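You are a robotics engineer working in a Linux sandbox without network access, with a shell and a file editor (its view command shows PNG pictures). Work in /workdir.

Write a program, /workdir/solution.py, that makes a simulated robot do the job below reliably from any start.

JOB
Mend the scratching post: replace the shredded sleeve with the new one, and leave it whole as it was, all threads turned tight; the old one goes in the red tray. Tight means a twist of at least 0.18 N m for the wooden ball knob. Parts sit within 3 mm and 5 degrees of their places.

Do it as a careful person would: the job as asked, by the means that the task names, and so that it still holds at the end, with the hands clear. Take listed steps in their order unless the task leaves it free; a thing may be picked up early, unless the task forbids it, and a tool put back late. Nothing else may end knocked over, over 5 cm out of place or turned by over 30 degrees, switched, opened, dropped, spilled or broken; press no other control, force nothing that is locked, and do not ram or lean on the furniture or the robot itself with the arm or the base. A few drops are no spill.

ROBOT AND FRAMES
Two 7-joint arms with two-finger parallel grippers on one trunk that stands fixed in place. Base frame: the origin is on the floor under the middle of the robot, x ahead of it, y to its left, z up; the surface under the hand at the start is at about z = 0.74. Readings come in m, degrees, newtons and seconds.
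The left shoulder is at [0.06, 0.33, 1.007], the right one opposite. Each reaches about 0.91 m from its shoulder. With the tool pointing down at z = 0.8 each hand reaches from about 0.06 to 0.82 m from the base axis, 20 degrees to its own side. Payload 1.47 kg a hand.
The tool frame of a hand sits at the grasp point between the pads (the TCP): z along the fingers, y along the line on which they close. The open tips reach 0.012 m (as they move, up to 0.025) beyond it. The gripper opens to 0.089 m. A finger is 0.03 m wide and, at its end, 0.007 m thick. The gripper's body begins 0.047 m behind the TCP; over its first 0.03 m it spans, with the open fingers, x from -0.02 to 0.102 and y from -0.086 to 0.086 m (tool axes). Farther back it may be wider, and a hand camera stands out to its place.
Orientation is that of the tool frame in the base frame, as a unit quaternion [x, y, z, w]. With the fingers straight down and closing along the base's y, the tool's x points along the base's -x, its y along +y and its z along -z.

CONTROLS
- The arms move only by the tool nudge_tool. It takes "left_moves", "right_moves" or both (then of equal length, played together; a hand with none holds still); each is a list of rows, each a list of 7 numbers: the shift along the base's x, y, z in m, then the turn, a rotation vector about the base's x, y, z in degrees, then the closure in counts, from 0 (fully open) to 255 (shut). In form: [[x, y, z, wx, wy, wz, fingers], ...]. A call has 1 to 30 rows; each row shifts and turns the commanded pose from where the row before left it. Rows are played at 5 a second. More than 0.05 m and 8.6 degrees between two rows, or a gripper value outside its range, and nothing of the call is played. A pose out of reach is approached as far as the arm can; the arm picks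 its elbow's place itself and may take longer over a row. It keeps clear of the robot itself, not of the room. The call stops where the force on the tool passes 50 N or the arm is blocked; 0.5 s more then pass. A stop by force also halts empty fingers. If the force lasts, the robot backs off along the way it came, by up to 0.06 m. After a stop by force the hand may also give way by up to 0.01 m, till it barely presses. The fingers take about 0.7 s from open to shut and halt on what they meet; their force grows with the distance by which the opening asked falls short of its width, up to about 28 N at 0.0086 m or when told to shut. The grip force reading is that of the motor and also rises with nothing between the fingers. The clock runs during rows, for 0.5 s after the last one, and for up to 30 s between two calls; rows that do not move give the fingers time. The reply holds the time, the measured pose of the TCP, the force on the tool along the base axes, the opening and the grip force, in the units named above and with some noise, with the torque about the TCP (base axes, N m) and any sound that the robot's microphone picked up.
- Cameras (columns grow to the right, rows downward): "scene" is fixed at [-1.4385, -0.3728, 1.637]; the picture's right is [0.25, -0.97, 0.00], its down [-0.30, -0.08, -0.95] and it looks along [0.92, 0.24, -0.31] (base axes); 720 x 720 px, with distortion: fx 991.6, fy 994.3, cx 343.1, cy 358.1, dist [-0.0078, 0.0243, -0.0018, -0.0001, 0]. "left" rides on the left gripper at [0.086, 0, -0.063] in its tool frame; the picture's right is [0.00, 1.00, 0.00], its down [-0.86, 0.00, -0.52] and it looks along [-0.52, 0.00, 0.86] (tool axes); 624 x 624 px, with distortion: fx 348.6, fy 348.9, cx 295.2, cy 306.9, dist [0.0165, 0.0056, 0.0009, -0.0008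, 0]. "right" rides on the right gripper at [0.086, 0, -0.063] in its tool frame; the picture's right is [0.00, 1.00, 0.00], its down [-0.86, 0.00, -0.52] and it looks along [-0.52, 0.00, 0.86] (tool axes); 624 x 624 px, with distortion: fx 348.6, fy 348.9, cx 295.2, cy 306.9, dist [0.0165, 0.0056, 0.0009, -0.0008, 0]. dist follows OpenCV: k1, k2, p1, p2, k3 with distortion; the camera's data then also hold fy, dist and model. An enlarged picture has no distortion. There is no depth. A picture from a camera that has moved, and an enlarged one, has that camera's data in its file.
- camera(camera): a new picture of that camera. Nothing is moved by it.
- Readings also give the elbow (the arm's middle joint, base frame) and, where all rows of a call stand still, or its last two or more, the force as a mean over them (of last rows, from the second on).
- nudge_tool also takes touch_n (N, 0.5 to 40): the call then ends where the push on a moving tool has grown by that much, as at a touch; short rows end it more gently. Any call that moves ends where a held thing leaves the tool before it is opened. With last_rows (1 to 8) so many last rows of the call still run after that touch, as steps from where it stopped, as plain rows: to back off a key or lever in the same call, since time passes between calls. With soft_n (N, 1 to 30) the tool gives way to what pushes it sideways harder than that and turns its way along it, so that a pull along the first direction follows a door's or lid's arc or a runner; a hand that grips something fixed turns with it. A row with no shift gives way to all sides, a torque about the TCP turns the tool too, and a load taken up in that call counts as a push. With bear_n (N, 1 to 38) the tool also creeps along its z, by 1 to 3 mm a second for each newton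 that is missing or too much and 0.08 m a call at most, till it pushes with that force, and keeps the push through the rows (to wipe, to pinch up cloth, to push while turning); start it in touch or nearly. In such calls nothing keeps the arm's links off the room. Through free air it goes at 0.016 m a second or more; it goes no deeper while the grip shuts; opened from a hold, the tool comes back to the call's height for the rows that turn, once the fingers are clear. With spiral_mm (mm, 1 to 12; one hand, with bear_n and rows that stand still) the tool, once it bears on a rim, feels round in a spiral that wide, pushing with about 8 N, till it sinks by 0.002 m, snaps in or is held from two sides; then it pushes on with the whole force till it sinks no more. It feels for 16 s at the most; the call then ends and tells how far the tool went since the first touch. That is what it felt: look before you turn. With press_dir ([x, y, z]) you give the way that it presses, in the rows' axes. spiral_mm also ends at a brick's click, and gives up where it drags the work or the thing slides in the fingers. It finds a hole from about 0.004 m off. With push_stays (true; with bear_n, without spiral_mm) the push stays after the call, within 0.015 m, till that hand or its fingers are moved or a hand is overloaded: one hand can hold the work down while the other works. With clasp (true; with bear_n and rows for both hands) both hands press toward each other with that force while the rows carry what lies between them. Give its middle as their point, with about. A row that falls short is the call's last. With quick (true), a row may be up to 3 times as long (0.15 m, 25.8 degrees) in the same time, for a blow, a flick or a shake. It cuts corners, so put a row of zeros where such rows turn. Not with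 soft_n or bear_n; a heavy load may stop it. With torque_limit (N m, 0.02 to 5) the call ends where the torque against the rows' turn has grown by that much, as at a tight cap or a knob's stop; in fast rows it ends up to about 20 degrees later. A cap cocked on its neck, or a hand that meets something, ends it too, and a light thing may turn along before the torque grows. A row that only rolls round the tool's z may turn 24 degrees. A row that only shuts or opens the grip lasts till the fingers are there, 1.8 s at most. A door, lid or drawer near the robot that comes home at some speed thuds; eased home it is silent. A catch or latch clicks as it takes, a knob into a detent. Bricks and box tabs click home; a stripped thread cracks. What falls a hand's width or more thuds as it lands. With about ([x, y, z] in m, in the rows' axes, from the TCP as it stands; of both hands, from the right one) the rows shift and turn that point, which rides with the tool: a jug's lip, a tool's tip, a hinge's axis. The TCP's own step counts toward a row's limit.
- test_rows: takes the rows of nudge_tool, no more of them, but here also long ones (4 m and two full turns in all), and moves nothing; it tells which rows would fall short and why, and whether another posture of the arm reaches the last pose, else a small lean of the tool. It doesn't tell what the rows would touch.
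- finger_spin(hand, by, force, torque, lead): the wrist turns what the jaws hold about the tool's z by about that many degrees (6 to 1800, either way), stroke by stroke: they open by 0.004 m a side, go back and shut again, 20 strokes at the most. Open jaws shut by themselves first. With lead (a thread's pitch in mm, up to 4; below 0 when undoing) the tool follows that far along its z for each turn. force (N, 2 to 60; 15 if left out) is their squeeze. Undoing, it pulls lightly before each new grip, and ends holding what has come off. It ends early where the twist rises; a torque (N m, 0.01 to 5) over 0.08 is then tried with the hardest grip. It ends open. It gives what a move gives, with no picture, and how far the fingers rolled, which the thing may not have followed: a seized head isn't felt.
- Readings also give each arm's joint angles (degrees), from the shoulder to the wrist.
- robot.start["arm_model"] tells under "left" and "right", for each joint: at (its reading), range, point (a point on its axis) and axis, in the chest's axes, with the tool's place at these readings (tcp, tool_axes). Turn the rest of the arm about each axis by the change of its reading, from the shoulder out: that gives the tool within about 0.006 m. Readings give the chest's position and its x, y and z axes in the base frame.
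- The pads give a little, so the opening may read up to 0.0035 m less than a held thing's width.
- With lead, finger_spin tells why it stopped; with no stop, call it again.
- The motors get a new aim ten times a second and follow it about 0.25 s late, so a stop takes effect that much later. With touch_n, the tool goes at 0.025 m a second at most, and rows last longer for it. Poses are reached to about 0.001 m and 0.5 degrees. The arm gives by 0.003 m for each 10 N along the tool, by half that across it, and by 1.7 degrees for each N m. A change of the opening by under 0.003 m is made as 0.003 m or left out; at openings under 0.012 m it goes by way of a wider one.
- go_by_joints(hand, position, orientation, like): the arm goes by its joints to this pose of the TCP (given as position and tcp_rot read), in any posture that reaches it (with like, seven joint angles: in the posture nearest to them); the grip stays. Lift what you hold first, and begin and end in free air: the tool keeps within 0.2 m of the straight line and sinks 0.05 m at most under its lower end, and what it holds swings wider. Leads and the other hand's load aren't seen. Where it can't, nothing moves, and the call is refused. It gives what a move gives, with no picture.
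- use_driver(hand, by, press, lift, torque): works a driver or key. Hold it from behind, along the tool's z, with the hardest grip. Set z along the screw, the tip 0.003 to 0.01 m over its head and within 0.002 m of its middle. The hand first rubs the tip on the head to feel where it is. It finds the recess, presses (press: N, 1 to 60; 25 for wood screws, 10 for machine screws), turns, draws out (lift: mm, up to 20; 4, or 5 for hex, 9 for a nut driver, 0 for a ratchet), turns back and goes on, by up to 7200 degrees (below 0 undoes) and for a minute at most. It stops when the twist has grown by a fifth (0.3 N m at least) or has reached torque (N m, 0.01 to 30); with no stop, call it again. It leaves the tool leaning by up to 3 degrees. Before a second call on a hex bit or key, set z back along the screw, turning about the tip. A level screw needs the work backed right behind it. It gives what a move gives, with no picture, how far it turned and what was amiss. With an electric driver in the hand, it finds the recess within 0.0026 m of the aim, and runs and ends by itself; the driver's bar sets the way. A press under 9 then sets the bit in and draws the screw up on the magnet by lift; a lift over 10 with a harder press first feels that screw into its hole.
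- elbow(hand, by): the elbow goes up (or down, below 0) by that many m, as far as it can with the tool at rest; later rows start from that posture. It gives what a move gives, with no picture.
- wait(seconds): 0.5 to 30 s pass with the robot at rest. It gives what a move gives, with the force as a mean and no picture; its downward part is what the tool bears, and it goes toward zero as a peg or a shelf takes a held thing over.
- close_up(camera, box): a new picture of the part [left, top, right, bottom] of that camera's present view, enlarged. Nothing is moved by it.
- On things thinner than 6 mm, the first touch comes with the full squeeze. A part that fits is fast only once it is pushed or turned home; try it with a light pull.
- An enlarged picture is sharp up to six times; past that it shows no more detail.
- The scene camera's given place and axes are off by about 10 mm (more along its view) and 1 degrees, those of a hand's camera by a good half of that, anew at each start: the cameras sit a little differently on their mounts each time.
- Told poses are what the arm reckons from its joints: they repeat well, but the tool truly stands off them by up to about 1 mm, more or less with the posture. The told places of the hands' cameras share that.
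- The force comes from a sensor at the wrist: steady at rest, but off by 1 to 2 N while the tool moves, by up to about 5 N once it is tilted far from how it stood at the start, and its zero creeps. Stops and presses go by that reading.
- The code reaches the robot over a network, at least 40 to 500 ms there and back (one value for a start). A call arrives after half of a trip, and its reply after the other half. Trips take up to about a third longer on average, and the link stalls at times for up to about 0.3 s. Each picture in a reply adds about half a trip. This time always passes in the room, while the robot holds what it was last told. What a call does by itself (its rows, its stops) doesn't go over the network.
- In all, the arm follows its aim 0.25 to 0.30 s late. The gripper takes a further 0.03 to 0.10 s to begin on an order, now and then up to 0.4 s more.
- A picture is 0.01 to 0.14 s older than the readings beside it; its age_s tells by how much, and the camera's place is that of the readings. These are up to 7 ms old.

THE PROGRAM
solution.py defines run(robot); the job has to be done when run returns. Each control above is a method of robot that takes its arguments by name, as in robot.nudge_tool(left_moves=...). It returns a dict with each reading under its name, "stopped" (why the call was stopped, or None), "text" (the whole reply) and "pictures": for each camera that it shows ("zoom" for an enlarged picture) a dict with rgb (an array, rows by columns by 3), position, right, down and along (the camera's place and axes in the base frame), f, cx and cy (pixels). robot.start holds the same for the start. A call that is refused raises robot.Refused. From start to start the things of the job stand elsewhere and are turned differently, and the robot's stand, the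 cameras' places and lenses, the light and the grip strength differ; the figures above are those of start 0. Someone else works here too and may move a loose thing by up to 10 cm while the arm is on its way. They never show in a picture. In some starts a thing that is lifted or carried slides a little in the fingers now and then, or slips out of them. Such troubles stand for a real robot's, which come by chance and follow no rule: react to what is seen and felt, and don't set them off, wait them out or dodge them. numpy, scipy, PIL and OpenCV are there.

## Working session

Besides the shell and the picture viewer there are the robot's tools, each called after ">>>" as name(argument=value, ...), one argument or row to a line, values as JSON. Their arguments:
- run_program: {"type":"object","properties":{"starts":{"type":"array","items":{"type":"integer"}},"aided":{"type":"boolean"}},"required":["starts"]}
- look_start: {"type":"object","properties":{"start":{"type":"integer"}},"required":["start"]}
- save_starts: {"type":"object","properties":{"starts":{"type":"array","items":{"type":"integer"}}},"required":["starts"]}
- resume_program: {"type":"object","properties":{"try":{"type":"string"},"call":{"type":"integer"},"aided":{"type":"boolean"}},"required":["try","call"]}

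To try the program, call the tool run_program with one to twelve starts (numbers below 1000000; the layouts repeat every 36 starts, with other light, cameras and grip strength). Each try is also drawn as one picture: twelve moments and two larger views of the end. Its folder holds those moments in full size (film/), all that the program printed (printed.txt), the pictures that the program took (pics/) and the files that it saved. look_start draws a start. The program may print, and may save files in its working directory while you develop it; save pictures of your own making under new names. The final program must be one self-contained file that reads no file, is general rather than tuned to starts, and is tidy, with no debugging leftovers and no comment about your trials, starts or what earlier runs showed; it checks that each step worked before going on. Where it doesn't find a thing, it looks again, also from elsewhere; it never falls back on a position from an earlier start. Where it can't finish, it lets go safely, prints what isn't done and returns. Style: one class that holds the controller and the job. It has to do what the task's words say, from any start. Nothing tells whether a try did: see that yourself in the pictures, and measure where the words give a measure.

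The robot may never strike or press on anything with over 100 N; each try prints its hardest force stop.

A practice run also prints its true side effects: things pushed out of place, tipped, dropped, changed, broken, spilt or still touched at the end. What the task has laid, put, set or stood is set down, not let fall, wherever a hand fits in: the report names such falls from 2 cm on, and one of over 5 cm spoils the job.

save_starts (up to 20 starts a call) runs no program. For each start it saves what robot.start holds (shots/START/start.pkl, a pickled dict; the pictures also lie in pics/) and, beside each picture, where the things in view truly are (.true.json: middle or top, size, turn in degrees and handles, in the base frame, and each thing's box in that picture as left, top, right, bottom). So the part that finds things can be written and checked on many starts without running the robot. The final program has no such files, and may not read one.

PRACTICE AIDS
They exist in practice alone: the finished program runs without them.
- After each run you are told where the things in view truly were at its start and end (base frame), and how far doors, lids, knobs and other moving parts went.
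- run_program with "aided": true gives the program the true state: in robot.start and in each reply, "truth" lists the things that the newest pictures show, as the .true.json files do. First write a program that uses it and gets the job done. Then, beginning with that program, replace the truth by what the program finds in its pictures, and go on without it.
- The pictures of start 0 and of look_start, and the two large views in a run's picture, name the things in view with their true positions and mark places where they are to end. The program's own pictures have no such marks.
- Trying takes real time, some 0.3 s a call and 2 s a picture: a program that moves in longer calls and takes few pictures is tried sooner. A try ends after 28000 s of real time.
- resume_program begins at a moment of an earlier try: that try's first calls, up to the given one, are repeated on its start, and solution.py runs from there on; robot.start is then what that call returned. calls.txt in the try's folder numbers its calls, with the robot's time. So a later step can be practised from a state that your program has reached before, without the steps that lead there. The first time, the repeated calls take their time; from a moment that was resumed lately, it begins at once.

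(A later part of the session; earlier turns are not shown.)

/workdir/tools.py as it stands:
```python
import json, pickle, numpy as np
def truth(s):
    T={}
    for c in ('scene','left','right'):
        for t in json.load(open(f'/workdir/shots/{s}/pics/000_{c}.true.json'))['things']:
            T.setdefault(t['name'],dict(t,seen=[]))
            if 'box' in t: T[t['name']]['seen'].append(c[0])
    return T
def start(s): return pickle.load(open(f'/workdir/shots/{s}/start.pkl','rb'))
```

```bash
cd /workdir && ls runs/016_start23 runs/016_start23/film | head -40; sed -n 1,60p runs/016_start23/log.txt | cut -c1-330
```

```text
runs/016_start23:
calls.txt
film
film.png
log.txt
pics
printed.txt
shots.pkl
solution.py

runs/016_start23/film:
00_0s.png
01_11s.png
02_21s.png
03_31s.png
04_53s.png
05_60s.png
06_201s.png
07_270s.png
08_383s.png
09_449s.png
10_514s.png
11_514s.png
     1.9 l go_by_  p[0.36, 0.2199, 1.1796] F[0.2, -0.1, -0.1] w0.0889 q[20, -22, -1, 102, 1, 104, -161]  
    10.5 l go_by_  p[0.4203, 0.2396, 1.1596] F[0.3, -0.1, -0.3] w0.0889 q[12, -18, 2, 103, 1, 95, 124]  
    14.3 l go_by_  p[0.3594, 0.4201, 1.2002] F[0.3, 0.0, -0.1] w0.0889 q[-17, -26, 0, 102, 0, 103, 128]  
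    16.1 r go_by_  p[0.3804, -0.1397, 1.1799] F[0.2, 0.2, 0.2] w0.0889 q[30, -16, 0, 98, 0, 98, -164]  
    19.9 r go_by_  p[0.3798, -0.0199, 1.1804] F[0.4, -0.4, 0.2] w0.0889 q[34, 4, 7, 76, 5, 106, -137]  
    23.8 r go_by_  p[0.3998, 0.08, 1.1503] F[-0.1, -0.8, -0.1] w0.0889 q[42, 20, 2, 61, 14, 104, -108]  
    31.5 r go_by_  p[0.4996, -0.0999, 1.15] F[0.3, 0.1, -0.2] w0.0889 q[33, 15, -1, 67, -9, 106, 130]  
    35.5 r go_by_  p[0.4495, -0.2004, 1.1299] F[0.1, -0.4, 0.5] w0.0889 q[10, -24, 0, 118, 16, 73, 127]  
PLAN right -4.0 {'knob': 2, 'blue': 3} clutter 2507
PICK knob
    53.4 r nudge_20  p[0.6212, -0.0404, 1.0537] F[0.4, -0.1, -0.1] w0.0889 q[22, 31, 8, 62, -4, 84, 0]  right joints allow a turn about the tool's z of: [180.0, -180.0]
    54.9 r nudge_2  p[0.6213, -0.0406, 1.0539] F[0.3, -0.2, 0.0] w0.0698 q[22, 31, 8, 62, -4, 84, 0]  right joints allow a turn about the tool's z of: [180.0, -180.0]
  recheck knob [ 0.655  -0.021   0.9675] moved 0.0000 base [ 0.655 -0.021] tray [0.406 0.055]
    60.4 r nudge_7 {'touch_n': 8} p[0.655, -0.0208, 1.0083] F[0.6, -0.1, 0.0] w0.0698 q[23, 41, 8, 53, -5, 82, 0]  right joints allow a turn about the tool's z of: [190.0, -180.0]
  recheck knob [ 0.655  -0.021   0.9675] moved 0.0000 base [ 0.655 -0.021] tray [0.406 0.055]
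   133.7 r finger {'by': -1800, 'force': 30, 'lead': -1.25} p[0.6585, -0.0232, 1.0114] F[0.5, -0.2, 0.1] w0.0573 q[12, 44, 30, 51, -20, 84, -155]  fingers rolled: -880.0 | strokes: 6
   200.8 r finger {'by': -1800, 'force': 30, 'lead': -1.25} p[0.6614, -0.0252, 1.0132] F[0.2, -0.5, -0.2] w0.0573 q[12, 44, 30, 50, -20, 85, -156]  fingers rolled: -720.0 | strokes: 5
   270.0 r finger {'by': -1800, 'force': 30, 'lead': -1.25} p[0.6586, -0.0274, 1.0177] F[0.4, 0.2, -0.1] w0.0573 q[11, 43, 30, 52, -19, 84, -156]  fingers rolled: -720.0 | strokes: 5
   343.9 r finger {'by': -1800, 'force': 30, 'lead': -1.25} p[0.6653, -0.0238, 1.0235] F[0.7, 0.1, 0.0] w0.0566 q[28, 43, -3, 47, 4, 85, 60]  fingers rolled: -317.0 | strokes: 7
   382.6 r finger {'by': -1800, 'force': 30, 'lead': -1.25} p[0.6658, -0.0238, 1.0237] F[0.9, 0.3, 0.2] w0.0577 q[22, 42, 8, 50, -4, 83, -14] it turns too hard, or the strokes slip, at about 0.54 N m fingers rolled: -233.0 | strokes: 5
   449.4 r finger {'by': -1800, 'force': 30, 'lead': -1.25} p[0.6587, -0.0242, 1.0291] F[0.8, 0.0, -0.3] w0.0573 q[24, 38, 4, 54, -2, 81, 12]  fingers rolled: -336.0 | strokes: 7
   486.5 r finger {'by': -1800, 'force': 30, 'lead': -1.25} p[0.6477, -0.0358, 1.0404] F[0.6, 0.1, -0.5] w0.0382 q[8, 38, 32, 58, -20, 83, -161] it has come off its thread and is still held fingers rolled: -361.0 | strokes: 4
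   487.8 r nudge_2  p[0.6477, -0.0358, 1.0404] F[0.6, 0.1, -0.6] w0.0382 q[8, 38, 32, 58, -20, 83, -161]  right joints allow a turn about the tool's z of: [350.0, -20.0]
   489.2 r nudge_2  p[0.6473, -0.0355, 1.0341] F[0.6, 0.0, -0.3] w0.0382 q[8, 37, 32, 60, -19, 81, -160]  right joints allow a turn about the tool's z of: [350.0, -20.0]
   490.5 r nudge_2  p[0.6474, -0.0354, 1.034] F[0.9, -0.1, 1.4] w0.0382 q[8, 37, 32, 60, -19, 81, -160]  right joints allow a turn about the tool's z of: [350.0, -20.0]
   495.8 r nudge_22  p[0.6485, -0.037, 1.0348] F[-1.2, -3.5, 4.3] w0.0382 q[22, 34, 7, 60, -4, 79, -8]  right joints allow a turn about the tool's z of: [190.0, -180.0]
   497.1 r nudge_2  p[0.6488, -0.0369, 1.0349] F[-0.7, -4.6, 4.9] w0.0382 q[22, 35, 7, 60, -4, 80, -7]  right joints allow a turn about the tool's z of: [190.0, -180.0]
  load knob shift [-0.0112 -0.006  -0.0154] tilt 23
   500.4 r nudge_2  p[0.6481, -0.0343, 1.0443] F[0.8, 0.4, -0.4] w0.0382 q[22, 35, 8, 57, -4, 82, -8]  right joints allow a turn about the tool's z of: [190.0, -180.0]
   501.7 r nudge_2  p[0.6493, -0.0365, 1.0482] F[0.8, 0.0, -0.9] w0.0382 q[22, 35, 7, 56, -4, 82, -7]  right joints allow a turn about the tool's z of: [190.0, -180.0]
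PUT knob corner
   504.7 r nudge_10  p[0.6036, -0.1196, 0.8503] F[0.5, 0.3, -0.8] w0.0378 q[20, 26, 2, 103, -3, 47, 13]  right joints allow a turn about the tool's z of: [200.0, -220.0]
  load knob shift [0.0018 0.0004 0.0012] tilt 38
   508.1 r nudge_3  p[0.6022, -0.1199, 0.8492] F[0.5, 0.0, -0.5] w0.0378 q[19, 26, 2, 104, -2, 46, 13]  right joints allow a turn about the tool's z of: [200.0, -220.0]
  load knob shift [ 0.     -0.0002  0.0001] tilt 39
   511.5 r wait {'seconds': 0.5} p[0.6023, -0.1199, 0.8492] F[0.7, 0.1, -0.5] w0.0378 q[19, 26, 2, 104, -2, 46, 13]  
   513.7 r nudge_6 {'touch_n': 4} p[0.6029, -0.1191, 0.8293] F[0.6, 0.4, -0.3] w0.0374 q[20, 28, 2, 104, -2, 44, 13] stopped in row 6 (right hand): the force on the tool changed by as much as was asked; the commanded pose now lies on the row's line, as far along as the tool got right joints allow a turn about the tool's z of: [2
Traceback (most recent call last):
  File "solution.py", line 799, in run
    try: J.mend()
         ~~~~~~^^
  File "solution.py", line 740, in mend
    self.bring(name, place)
    ~~~~~~~~~~^^^^^^^^^^^^^
  File "solution.py", line 730, in bring
    self.put(name, place)
    ~~~~~~~~^^^^^^^^^^^^^
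  File "solution.py", line 781, in put
    def put(self, name, place): self.log("PUT", name, place); super().put(name, place)
                                                              ~~~~~~~~~~~^^^^^^^^^^^^^
  File "solution.py", line 704, in put
    self.lower(goal)
    ~~~~~~~~~~^^^^^^
  File "solution.py", line 660, in lower
    raise RuntimeError(f"{LABELS[self.held.name]} does not come to rest in its place")
RuntimeError: the knob does not come to rest in its place
```

```bash
cd /workdir && cat runs/016_start0/log.txt | cut -c1-260 | sed -n 14,75p
```

```text
    60.2 l nudge_2  p[0.5347, 0.1464, 1.0536] F[-0.1, 0.0, 0.1] w0.07 q[12, 6, 10, 96, -1, 78, 2]  left joints allow a turn about the tool's z of: [170.0, -170.0]
  recheck knob [0.573  0.133  0.9675] moved 0.0000 base [0.573 0.133] tray [0.349 0.131]
    65.7 l nudge_8 {'touch_n': 8} p[0.5739, 0.1331, 1.009] F[-0.3, 0.2, -0.2] w0.07 q[13, 14, 10, 92, -2, 74, 3]  left joints allow a turn about the tool's z of: [180.0, -180.0]
  recheck knob [0.573  0.133  0.9675] moved 0.0000 base [0.573 0.133] tray [0.349 0.131]
   143.3 l finger {'by': -1800, 'force': 30, 'lead': -1.25} p[0.5726, 0.1337, 1.013] F[-0.1, -0.3, 0.1] w0.0572 q[25, 14, -5, 92, 1, 74, 150]  fingers rolled: -871.0 | strokes: 7
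   206.9 l finger {'by': -1800, 'force': 30, 'lead': -1.25} p[0.5733, 0.1327, 1.0167] F[-0.2, 0.1, -0.3] w0.0572 q[25, 14, -5, 91, 1, 75, 150]  fingers rolled: -720.0 | strokes: 5
   267.3 l finger {'by': -1800, 'force': 30, 'lead': -1.25} p[0.5727, 0.1327, 1.0249] F[-0.3, -0.1, -0.6] w0.0392 q[25, 14, -5, 90, 2, 76, 150] it has come off its thread and is still held fingers rolled: -720.0 | strokes: 5
   268.6 l nudge_2  p[0.5727, 0.1327, 1.0247] F[-0.3, -0.4, -0.5] w0.0392 q[25, 14, -5, 90, 2, 76, 150]  left joints allow a turn about the tool's z of: [330.0, -20.0]
   269.9 l nudge_2  p[0.5726, 0.1328, 1.0329] F[-0.5, -0.3, -0.6] w0.0392 q[25, 14, -5, 88, 2, 78, 150]  left joints allow a turn about the tool's z of: [330.0, -20.0]
   275.2 l nudge_22  p[0.5731, 0.1326, 1.0333] F[-0.2, -0.1, -0.6] w0.0392 q[13, 14, 9, 88, -2, 78, 5]  left joints allow a turn about the tool's z of: [180.0, -170.0]
  load knob shift [ 0.     -0.0004 -0.0029] tilt 1
   278.5 l nudge_2  p[0.5729, 0.1327, 1.0365] F[-0.2, -0.4, -0.7] w0.0392 q[13, 14, 9, 88, -2, 78, 5]  left joints allow a turn about the tool's z of: [180.0, -170.0]
PUT knob corner
   281.7 l nudge_11  p[0.481, 0.0596, 0.8376] F[-0.1, -0.1, -0.5] w0.0392 q[20, 16, 13, 120, -5, 45, 16]  left joints allow a turn about the tool's z of: [230.0, -170.0]
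  load knob shift [ 0.0001 -0.     -0.0003] tilt 1
   285.2 l nudge_3  p[0.4809, 0.0595, 0.8376] F[-0.3, -0.1, -0.7] w0.0392 q[20, 16, 13, 120, -5, 44, 16]  left joints allow a turn about the tool's z of: [230.0, -170.0]
  load knob shift [-0.0003 -0.      0.0001] tilt 1
   288.5 l wait {'seconds': 0.5} p[0.481, 0.0595, 0.8376] F[-0.2, -0.4, -0.3] w0.0392 q[20, 16, 13, 120, -5, 44, 16]  
   290.6 l nudge_6 {'touch_n': 4} p[0.4816, 0.0589, 0.8142] F[-0.2, -0.2, -0.7] w0.0392 q[21, 19, 12, 121, -6, 41, 17]  left joints allow a turn about the tool's z of: [230.0, -170.0]
   292.8 l nudge_9 {'touch_n': 3} p[0.4821, 0.0591, 0.808] F[-0.1, -0.3, 0.3] w0.0392 q[21, 20, 12, 121, -7, 40, 17] stopped in row 6 (left hand): the force on the tool changed by as much as was asked; the commanded pose now lies on the row's line, as far alon
   294.5 l nudge_2  p[0.4821, 0.0591, 0.808] F[-0.3, -0.3, -0.2] w0.0704 q[21, 20, 12, 121, -7, 40, 17]  left joints allow a turn about the tool's z of: [230.0, -170.0]
   296.6 l nudge_6  p[0.444, 0.0727, 0.8532] F[0.0, -0.5, -0.3] w0.0704 q[20, 8, 14, 128, -3, 44, 16]  left joints allow a turn about the tool's z of: [190.0, -160.0]
  recheck knob [0.481  0.059  0.7635] moved 0.0013 base [0.573 0.133] tray [0.349 0.131]
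   301.3 l nudge_9  p[0.4437, 0.0723, 1.16] F[-0.1, -0.2, -0.2] w0.0704 q[19, 0, 14, 86, 0, 95, 14]  left joints allow a turn about the tool's z of: [180.0, -160.0]
   304.8 l go_by_  p[0.3594, 0.4202, 1.2] F[-0.1, -0.3, -0.3] w0.0704 q[-18, -26, 1, 103, 0, 103, 128]  
PICK blue
   309.2 r nudge_16  p[0.5839, 0.0735, 0.9867] F[-0.9, -0.2, -0.5] w0.0888 q[9, 29, 20, 88, 44, 57, 84]  right joints allow a turn about the tool's z of: [90.0, -310.0]
   310.5 r nudge_2  p[0.5838, 0.0732, 0.9866] F[-0.8, -0.1, -0.6] w0.0888 q[9, 29, 20, 88, 44, 57, 84]  right joints allow a turn about the tool's z of: [90.0, -310.0]
  recheck blue [0.573 0.133 0.866] moved 0.0000 base [0.573 0.133] tray [0.349 0.131]
   316.6 r nudge_9 {'touch_n': 8} p[0.5739, 0.1289, 0.9379] F[-0.7, 0.0, -0.4] w0.0888 q[15, 36, 21, 86, 44, 50, 84]  right joints allow a turn about the tool's z of: [90.0, -310.0]
  recheck blue [0.573 0.133 0.866] moved 0.0000 base [0.573 0.133] tray [0.349 0.131]
   320.8 r nudge_2  p[0.574, 0.1285, 0.9376] F[-1.0, -0.4, -0.6] w0.056 q[15, 36, 21, 86, 44, 50, 83]  right joints allow a turn about the tool's z of: [90.0, -310.0]
   323.9 r nudge_11  p[0.5744, 0.1283, 1.0744] F[-0.7, -0.1, -2.0] w0.056 q[15, 30, 20, 75, 40, 63, 96]  right joints allow a turn about the tool's z of: [80.0, -310.0]
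  load blue shift [-0.0002 -0.0016 -0.0001] tilt 0
   327.1 r nudge_2  p[0.5743, 0.1283, 1.0741] F[-0.6, -0.2, -2.0] w0.056 q[15, 30, 20, 75, 40, 63, 96]  right joints allow a turn about the tool's z of: [80.0, -310.0]
PUT blue corner
   330.7 r nudge_12  p[0.6472, 0.0379, 0.8653] F[-0.9, 0.2, -1.8] w0.0555 q[8, 42, 18, 87, 49, 45, 76]  right joints allow a turn about the tool's z of: [100.0, -310.0]
  load blue shift [ 0.0005 -0.0004  0.0005] tilt 1
   334.2 r nudge_3  p[0.6471, 0.0382, 0.8656] F[-0.7, -0.1, -1.9] w0.0555 q[8, 42, 18, 87, 49, 45, 76]  right joints allow a turn about the tool's z of: [100.0, -310.0]
  load blue shift [0. 0. 0.] tilt 1
   337.6 r wait {'seconds': 0.5} p[0.6471, 0.0382, 0.8656] F[-0.6, -0.2, -1.8] w0.0555 q[8, 42, 18, 87, 49, 45, 76]  
   339.6 r nudge_6 {'touch_n': 4} p[0.6471, 0.0382, 0.8421] F[-0.8, 0.1, -1.6] w0.0555 q[8, 45, 18, 87, 50, 43, 74]  right joints allow a turn about the tool's z of: [100.0, -300.0]
   341.8 r nudge_9 {'touch_n': 3} p[0.6474, 0.0378, 0.8358] F[-1.1, -0.1, -0.4] w0.0555 q[8, 46, 19, 87, 50, 43, 74] stopped in row 6 (right hand): the force on the tool changed by as much as was asked; the commanded pose now lies on the row's line, as far alo
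   343.4 r nudge_2  p[0.6474, 0.0378, 0.8358] F[-0.8, -0.2, -0.6] w0.0888 q[8, 46, 19, 87, 50, 43, 74]  right joints allow a turn about the tool's z of: [100.0, -300.0]
   345.6 r nudge_6  p[0.6474, -0.0175, 0.8845] F[-0.6, 0.1, -0.8] w0.0888 q[3, 37, 18, 91, 49, 50, 74]  right joints allow a turn about the tool's z of: [100.0, -300.0]
  recheck blue [0.647 0.04  0.764] moved 0.0008 base [0.573 0.133] tray [0.349 0.131]
PICK old
   350.5 r nudge_8  p[0.6469, -0.0167, 1.1601] F[-1.0, -0.2, -0.7] w0.0888 q[4, 28, 15, 63, 40, 77, 102]  right joints allow a turn about the tool's z of: [70.0, -310.0]
   355.5 r go_by_  p[0.5163, 0.1535, 1.1596] F[0.8, 0.6, -0.2] w0.0888 q[62, 32, 1, 55, -48, 86, -97]  
   358.0 r nudge_8  p[0.5164, 0.1532, 0.8837] F[0.5, 0.6, -0.4] w0.0888 q[60, 39, 0, 86, -57, 60, -68]  right joints allow a turn about the tool's z of: [300.0, -110.0]
   359.3 r nudge_2  p[0.5163, 0.1533, 0.8845] F[0.1, 0.6, -0.7] w0.0888 q[60, 39, 0, 86, -57, 60, -68]  right joints allow a turn about the tool's z of: [300.0, -110.0]
  recheck old [0.573 0.133 0.764] moved 0.0000 base [0.573 0.133] tray [0.349 0.131]
   365.3 r nudge_9 {'touch_n': 8} p[0.5688, 0.1351, 0.835] F[0.4, 0.8, -0.3] w0.0888 q[55, 46, -2, 83, -59, 54, -68]  right joints allow a turn about the tool's z of: [300.0, -110.0]
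  recheck old [0.573 0.133 0.764] moved 0.0000 base [0.573 0.133] tray [0.349 0.131]
   369.0 r nudge_2  p[0.5683, 0.135, 0.8352] F[0.5, 0.3, -0.2] w0.056 q[56, 46, -2, 83, -60, 54, -67]  right joints allow a turn about the tool's z of: [300.0, -110.0]
   373.3 r nudge_17  p[0.5686, 0.1353, 1.0738] F[0.3, 0.9, -1.5] w0.056 q[55, 32, 2, 69, -51, 73, -90]  right joints allow a turn about the tool's z of: [300.0, -80.0]
  load old shift [0.0002 0.0005 0.0003] tilt 0
   376.6 r nudge_2  p[0.5687, 0.1352, 1.0737] F[0.2, 1.1, -1.4] w0.056 q[55, 32, 2, 69, -51, 73, -90]  right joints allow a turn about the tool's z of: [300.0, -80.0]
PUT old tray
   380.2 r nudge_13  p[0.3438, 0.1295, 0.8611] F[-0.2, 0.5, -1.6] w0.056 q[60, 14, 9, 127, -81, 42, -56]  right joints allow a turn about the tool's z of: [230.0, -120.0]
  load old shift [ 0.0006 -0.0008  0.0004] tilt 0
   383.7 r nudge_3  p[0.3438, 0.1305, 0.8616] F[0.2, 0.5, -1.9] w0.056 q[64, 15, 5, 127, -80, 42, -55]  right joints allow a turn about the tool's z of: [230.0, -120.0]
```

```bash
cd /workdir && grep -n -A22 "PICK old" runs/016_start12/log.txt | cut -c1-200; grep PLAN runs/016_start12/log.txt; tail -3 runs/016_start12/log.txt; cat pt.sh plan_test.py
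```

```text
62:PICK old
63-   416.2 r nudge_9  p[0.5949, 0.0954, 1.1599] F[-0.8, -0.2, 0.2] w0.0887 q[11, 34, 23, 56, 32, 76, 106]  right joints allow a turn about the tool's z of: [70.0, -300.0]
64-   421.5 r go_by_  p[0.4748, 0.2623, 1.1604] F[-1.7, 1.2, -2.5] w0.0887 q[65, 40, 6, 44, -49, 79, -109]  
65-   424.0 r nudge_8  p[0.4754, 0.2619, 0.8836] F[-1.5, 1.0, -2.3] w0.0887 q[65, 44, -1, 79, -59, 51, -78]  right joints allow a turn about the tool's z of: [310.0, -100.0]
66-   425.2 r nudge_2  p[0.4754, 0.2619, 0.8839] F[-1.6, 1.2, -2.2] w0.0887 q[65, 44, -1, 79, -59, 51, -78]  right joints allow a turn about the tool's z of: [310.0, -100.0]
67-  recheck old [0.535 0.262 0.764] moved 0.0000 base [0.535 0.262] tray [0.307 0.294]
68-   431.0 r nudge_9 {'touch_n': 8} p[0.5297, 0.262, 0.8351] F[-1.6, 1.2, -2.1] w0.0887 q[62, 54, -2, 70, -60, 47, -80]  right joints allow a turn about the tool's z of: [300.0, -90.0]
69-  recheck old [0.535 0.262 0.764] moved 0.0000 base [0.535 0.262] tray [0.307 0.294]
70-   435.1 r nudge_2  p[0.5298, 0.2617, 0.8353] F[-1.5, 1.0, -2.0] w0.0556 q[62, 54, -2, 70, -60, 47, -80]  right joints allow a turn about the tool's z of: [300.0, -90.0]
71-   439.4 r nudge_17  p[0.5293, 0.2617, 1.0735] F[-1.6, 1.2, -3.5] w0.0556 q[60, 43, 4, 54, -49, 66, -103]  right joints allow a turn about the tool's z of: [290.0, -70.0]
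72-  load old shift [0.0004 0.0004 0.0011] tilt 0
73-   442.5 r nudge_2  p[0.5294, 0.2618, 1.0739] F[-1.6, 1.2, -3.4] w0.0556 q[60, 43, 4, 54, -49, 66, -103]  right joints allow a turn about the tool's z of: [290.0, -70.0]
74-PUT old tray
75-   444.6 r nudge_4  p[0.4977, 0.2224, 1.1604] F[-1.7, 1.1, -3.3] w0.0556 q[61, 30, 5, 60, -48, 72, -107]  right joints allow a turn about the tool's z of: [290.0, -70.0]
76-   444.6 r go_by_  p[0.4977, 0.2224, 1.1604] F[-1.7, 1.1, -3.3] w0.0556 q[61, 30, 5, 60, -48, 72, -107]  right joints allow a turn about the tool's z of: [290.0, -70.0]
77-Traceback (most recent call last):
78-  File "solution.py", line 799, in run
79-    try: J.mend()
80-         ~~~~~~^^
81-  File "solution.py", line 740, in mend
82-    self.bring(name, place)
83-    ~~~~~~~~~~^^^^^^^^^^^^^
84-  File "solution.py", line 730, in bring
PLAN left 0.0 {'knob': 0, 'blue': 3} clutter 344
Refused: it found no way there; nothing moved

python3 plan_test.py $(seq 0 17) > v/p1.txt & python3 plan_test.py $(seq 18 35) > v/p2.txt; wait; cat v/p1.txt v/p2.txt | sed 's/| k[^|]*|$//; s/corners //; s/  */ /g; s/ [23]:0\.[0-7]//g; s/k [-0-9]*\/25>/k/; s/ b [0-9]*\/58>/b/; s/> [0-9]*\/58//; s/ t[0-9.]* //'
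import sys,time,numpy as np
from types import SimpleNamespace as NS
from tools import *
src=''.join(open('src/'+f).read() for f in('a_head.py','b_kin.py','c_plan.py'))
exec(src)
np.set_printoptions(precision=3,suppress=True,linewidth=170)
def world(s):
    S=start(s); T=truth(s); J=PostRepair(NS(start=S))
    b=T['scratching post base']; t=T['post scrap']
    J.plate=NS(middle=np.r_[b['centre'][:2],0],yaw=b['yaw']); J.tray=NS(middle=np.r_[t['top'][:2],0],yaw=t['yaw'])
    J.parts={'knob':NS(foot=J.seat(KNOB_SEAT),axis=UP),'blue':NS(foot=J.seat(UPPER_SEAT),axis=UP),'old':NS(foot=J.seat(LOWER_SEAT),axis=UP),'new':NS(foot=np.r_[T['new sleeve']['centre'][:2],TABLE],axis=UP)}
    if 'leaflet' in T:
        L=T['leaflet']; a=J.heading(L['yaw']); c=np.cross(UP,a)
        J.clutter=KDTree([np.r_[L['centre'][:2],TABLE+0.265*h]+a*u-c*0.096*(1-h) for h in np.linspace(0.1,1,6) for u in np.linspace(-.21,.21,11)])
    return J
if __name__=='__main__':
  for s in (map(int,sys.argv[1:]) if len(sys.argv)>1 else range(36)):
    J=world(s); t0=time.time(); J.plan_work(); t1=time.time()-t0
    out=f"{s:2d} {J.knob_hand[0]} {J.knob_tilt:.0f} corners k{(J.plate.yaw+45+90*J.corners['knob'])%360:.0f} b{(J.plate.yaw+45+90*J.corners['blue'])%360:.0f} t{t1:.1f} |"
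    for name,goal in (('knob',J.corner(J.corners['knob'])),('blue',J.corner(J.corners['blue'])),('old',J.tray.middle+TRAY_FLOOR*UP),('new',J.seat(LOWER_SEAT)),('blue',J.seat(UPPER_SEAT)),('knob',J.seat(KNOB_SEAT))):
        J.hand=J.hand_for(name)
        try:
            sc=J.side_costs(name,goal); a=next(J.stances(name,J.parts[name].foot,side_costs=sc)); part=J.parts.pop(name)
            b=next(J.stances(name,goal,UP,J.usual_holds(name)[:1],8.0*(np.arange(2)!=a.side)))
            J.held=NS(name=name,foot=(part.foot-a.at[0])@a.at[1],axis=UP@a.at[1]); J.state[J.hand+'_gripper_width']=0.04 if name=='knob' else 0.056
            r=J.route(a.above,b.above,a.q_above); J.held=None
            y=lambda st:np.degrees(np.arctan2(st.ahead[1],st.ahead[0]))
            out+=f" {name[0]} {y(a):4.0f}/{a.room*1e3:2.0f}>{y(b):4.0f}/{b.room*1e3:2.0f} "+((f"{len(r[0])}:{np.abs(r[1][-1]-b.q_above).max():.1f}"+('' if J.track([b.above,b.at,b.near],r[1][-1]) else 'STUCK')) if r else 'NOROUTE')+('n' if min(a.width,b.width)==0.072 else ' ')+'|'
        except StopIteration as e: out+=f' {name} FAIL|'
        J.parts[name]=NS(foot=goal,axis=UP)
    print(out,flush=True)
```

View /workdir/runs/016_start12/film.png

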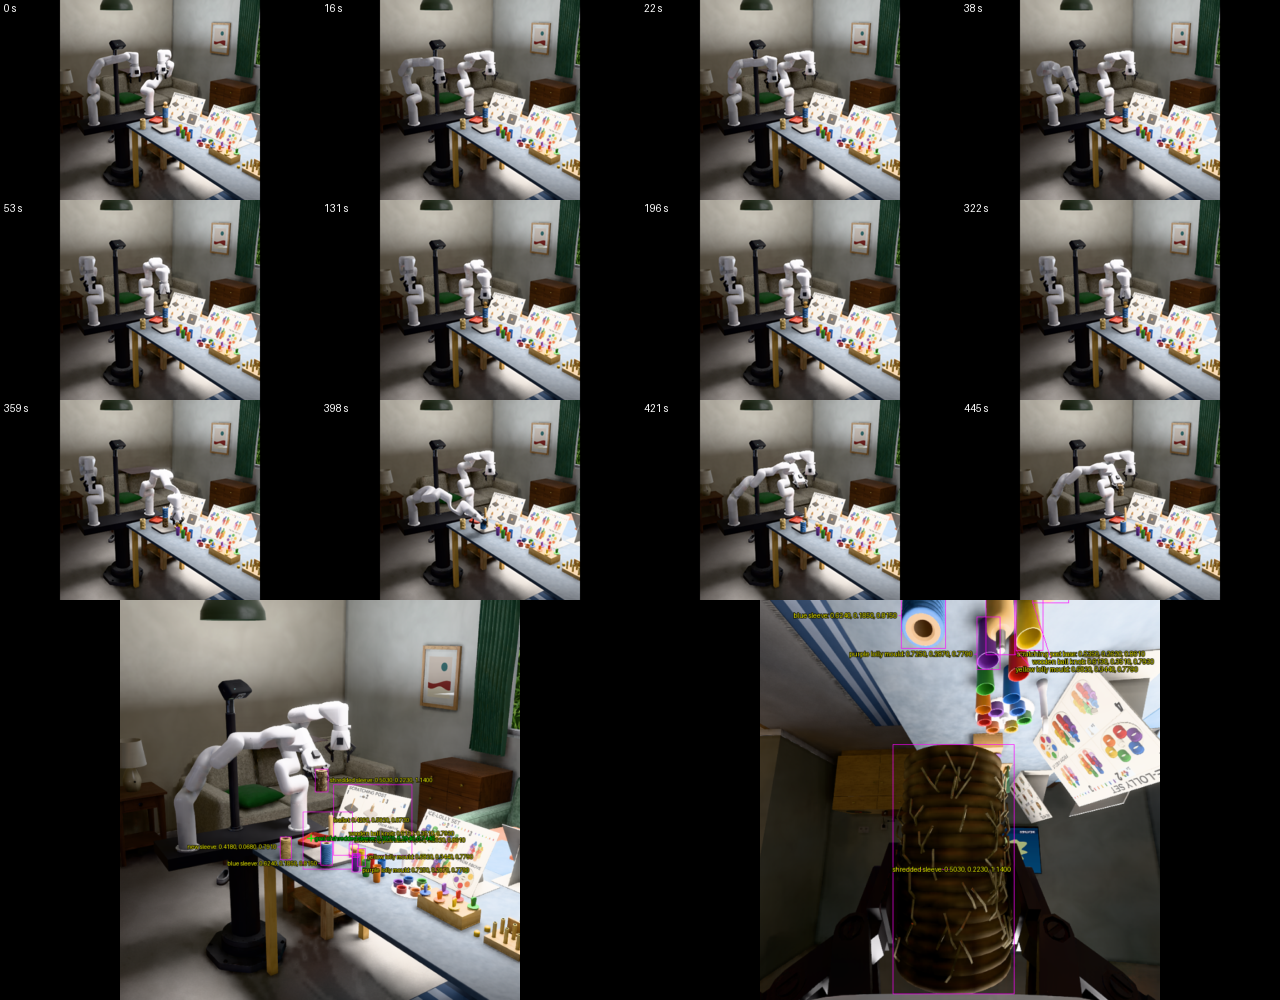

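```bash
cd /workdir && cat > sh.py <<'EOF'
import sys,pickle,numpy as np,cv2
from types import SimpleNamespace
def load(run): return pickle.load(open(f'runs/{run}/shots.pkl','rb'))
def rgb(s): return cv2.imdecode(s['png'],1)
def mont(ims,labels,cols,size,out='v/a.png'):
    T=[]
    for im,l in zip(ims,labels):
        t=cv2.resize(im,(size,size),interpolation=cv2.INTER_AREA).copy(); cv2.putText(t,l,(3,13),0,0.42,(0,0,0),3); cv2.putText(t,l,(3,13),0,0.42,(0,255,0),1); T.append(t)
    while len(T)%cols: T.append(np.zeros_like(T[0]))
    cv2.imwrite(out,np.vstack([np.hstack(T[i:i+cols]) for i in range(0,len(T),cols)])[...,::-1])
if __name__=='__main__':
    D=load(sys.argv[1]); a,b=int(sys.argv[2]),int(sys.argv[3]); S=D['shots'][a:b]
    mont([rgb(s) for s in S],[f"{a+i} {s['stack'][-3]} {s['stack'][-2]}" for i,s in enumerate(S)],6,260); print(len(D['shots']))
EOF
python3 sh.py 016_start0 9 45
```

```text
45
```

View /workdir/v/a.png

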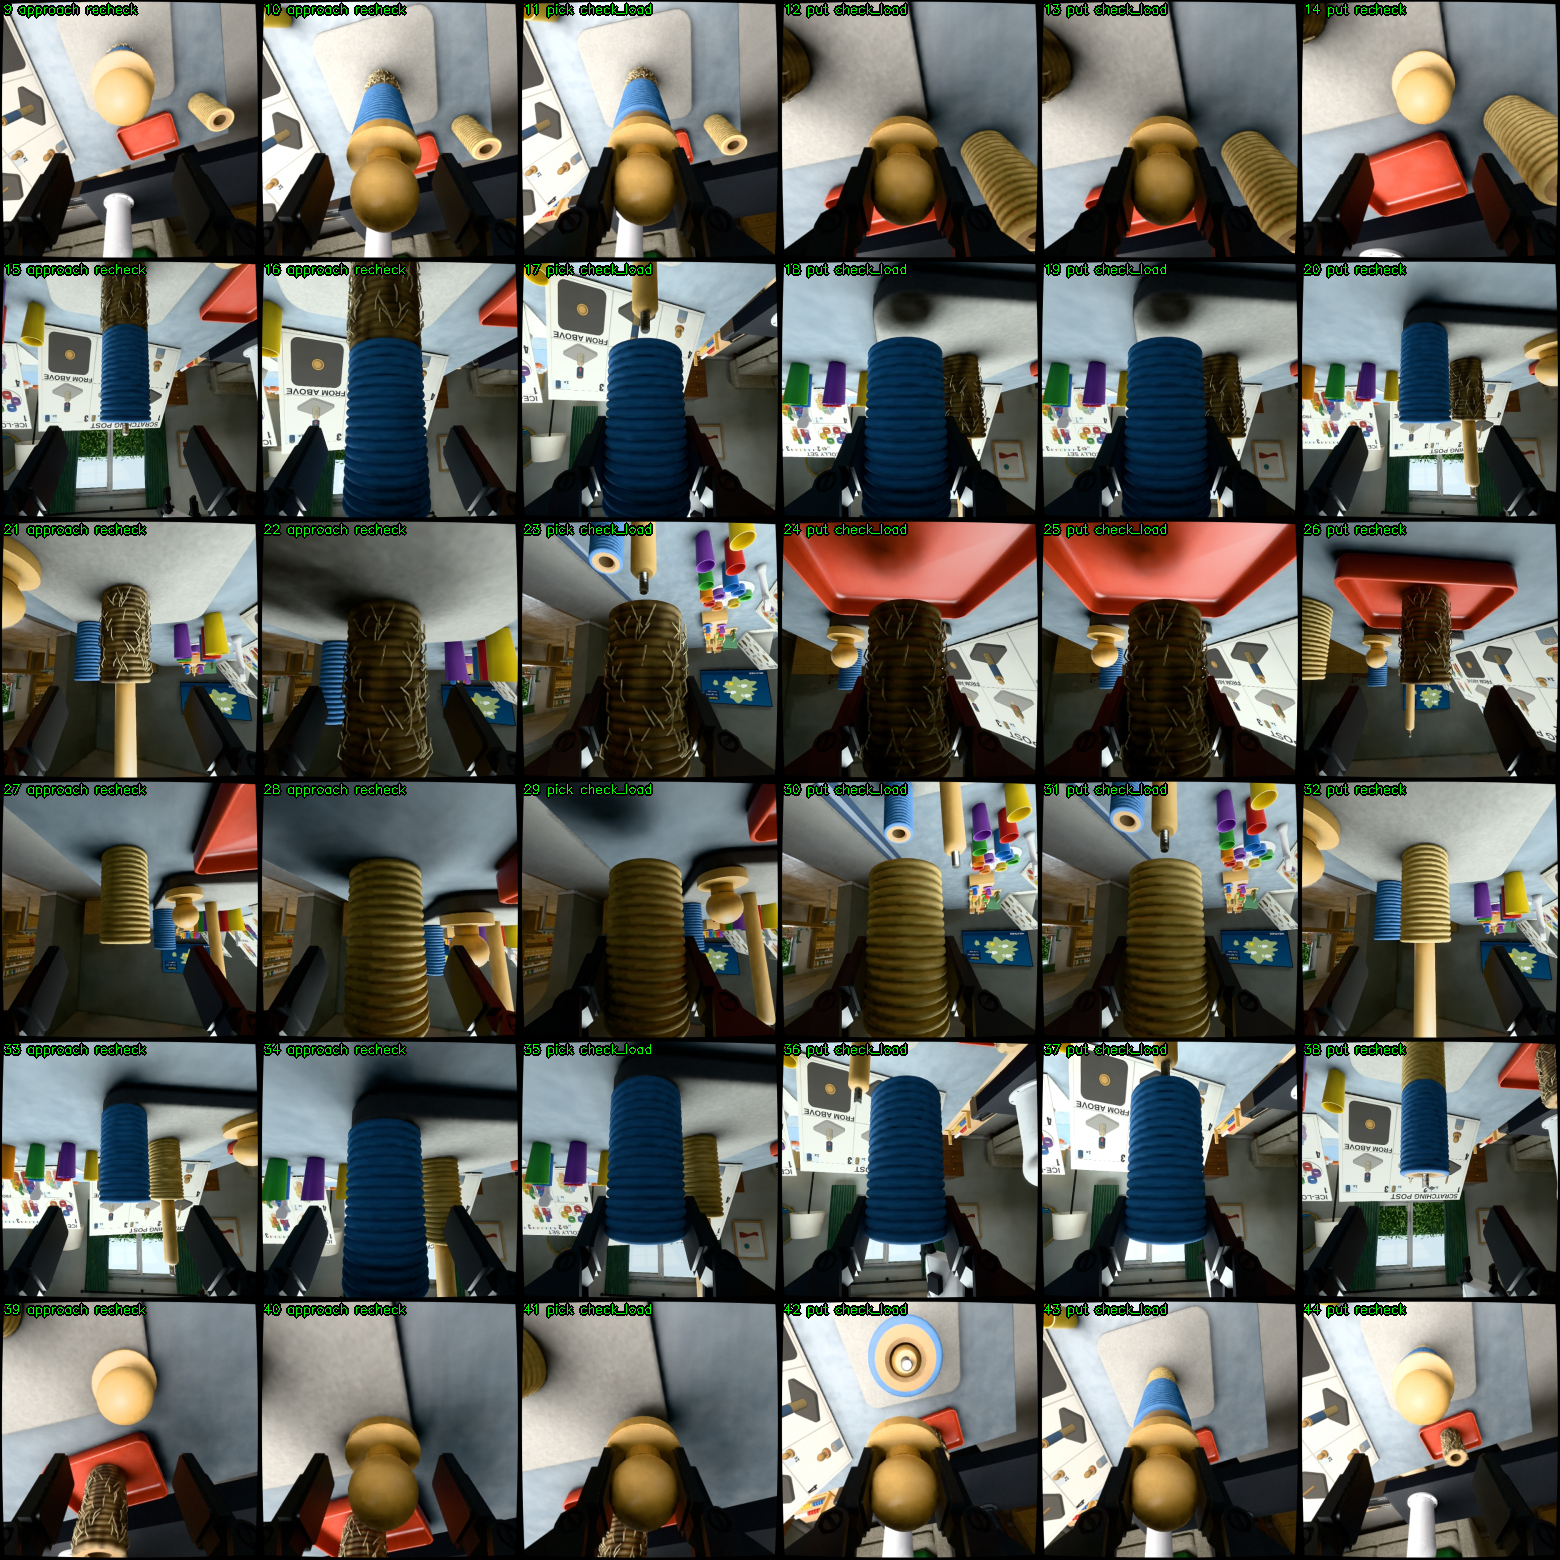

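```bash
cd /workdir && grep -l "left the tool" runs/*/{log,printed,calls}.txt 2>/dev/null; for f in $(grep -l "left the tool" runs/*/log.txt runs/*/printed.txt 2>/dev/null); do echo == $f; grep -B3 -A1 "left the tool" $f | cut -c1-210 | head -8; done 2>/dev/null | head -70; grep -h "load" runs/016_start*/log.txt | awk '{print}' | python3 -c "
import sys,re
for l in sys.stdin:
    v=[float(x) for x in re.findall(r'-?\d+\.\d*',l.split('[')[1].split(']')[0])]
    if max(map(abs,v))>0.002: print(l.strip())"
```

```text
runs/008_start14/log.txt
runs/007_start10/printed.txt
== runs/008_start14/log.txt
c0 28.8 [0.4433, -0.1767, 1.0796] 0.0554 rel [-0.0, 1.0, -21.0] 1 [0.443, -0.176, 1.059] None []
c0 30.1 [0.404, -0.1369, 1.0793] 0.0554 rel [0.0, 1.0, -21.0] 0 [0.404, -0.136, 1.058] None []
c0 31.3 [0.3646, -0.0971, 1.0805] 0.0554 rel [-1.0, 0.0, -20.0] 0 [0.364, -0.097, 1.06] None []
c0 32.8 [0.3242, -0.0572, 1.0798] 0.0259 rel [-49.0, 64.0, -299.0] 72 [0.275, 0.007, 0.781] stopped in row 3 (right hand): the held thing left the tool; the commanded pose is now the measured one []
LOST 35.4 [0.3242, -0.0572, 1.0798] 0.0 rel [-123.0, 34.0, -316.0] 101 [0.201, -0.023, 0.764] None []
== runs/007_start10/printed.txt
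## up 22.9 [0.3547, 0.0479, 1.0796] 0.0555 27.4 -1.1 None [('new sleeve', ([0.355, 0.048, 1.051], 0))] []
## carry 25.2 [0.455, -0.052, 1.0811] 0.0555 27.9 -1.0 None [('new sleeve', ([0.455, -0.052, 1.052], 0))] []
## carry 27.5 [0.3548, 0.0482, 1.0799] 0.0555 27.9 -1.2 None [('new sleeve', ([0.355, 0.048, 1.046], 1))] []
## lower 29.9 [0.3555, 0.0531, 0.8779] 0.0 20.4 20.0 stopped in row 8 (right hand): the held thing left the tool; the commanded pose is now the measured one [('new sleeve', ([0.364, 0.057, 0.796], 14))] []
## touch 31.0 [0.3547, 0.0524, 0.8778] 0.0 20.1 3.2 stopped in row 2 (right hand): the force on the tool changed by as much as was asked; the commanded pose now lies on the row's line, as far along as the tool 
load knob shift [ 0.     -0.0004 -0.0029] tilt 1
load blue shift [ 0.     -0.0003 -0.0297] tilt 0
load knob shift [-0.0112 -0.006  -0.0154] tilt 23
```

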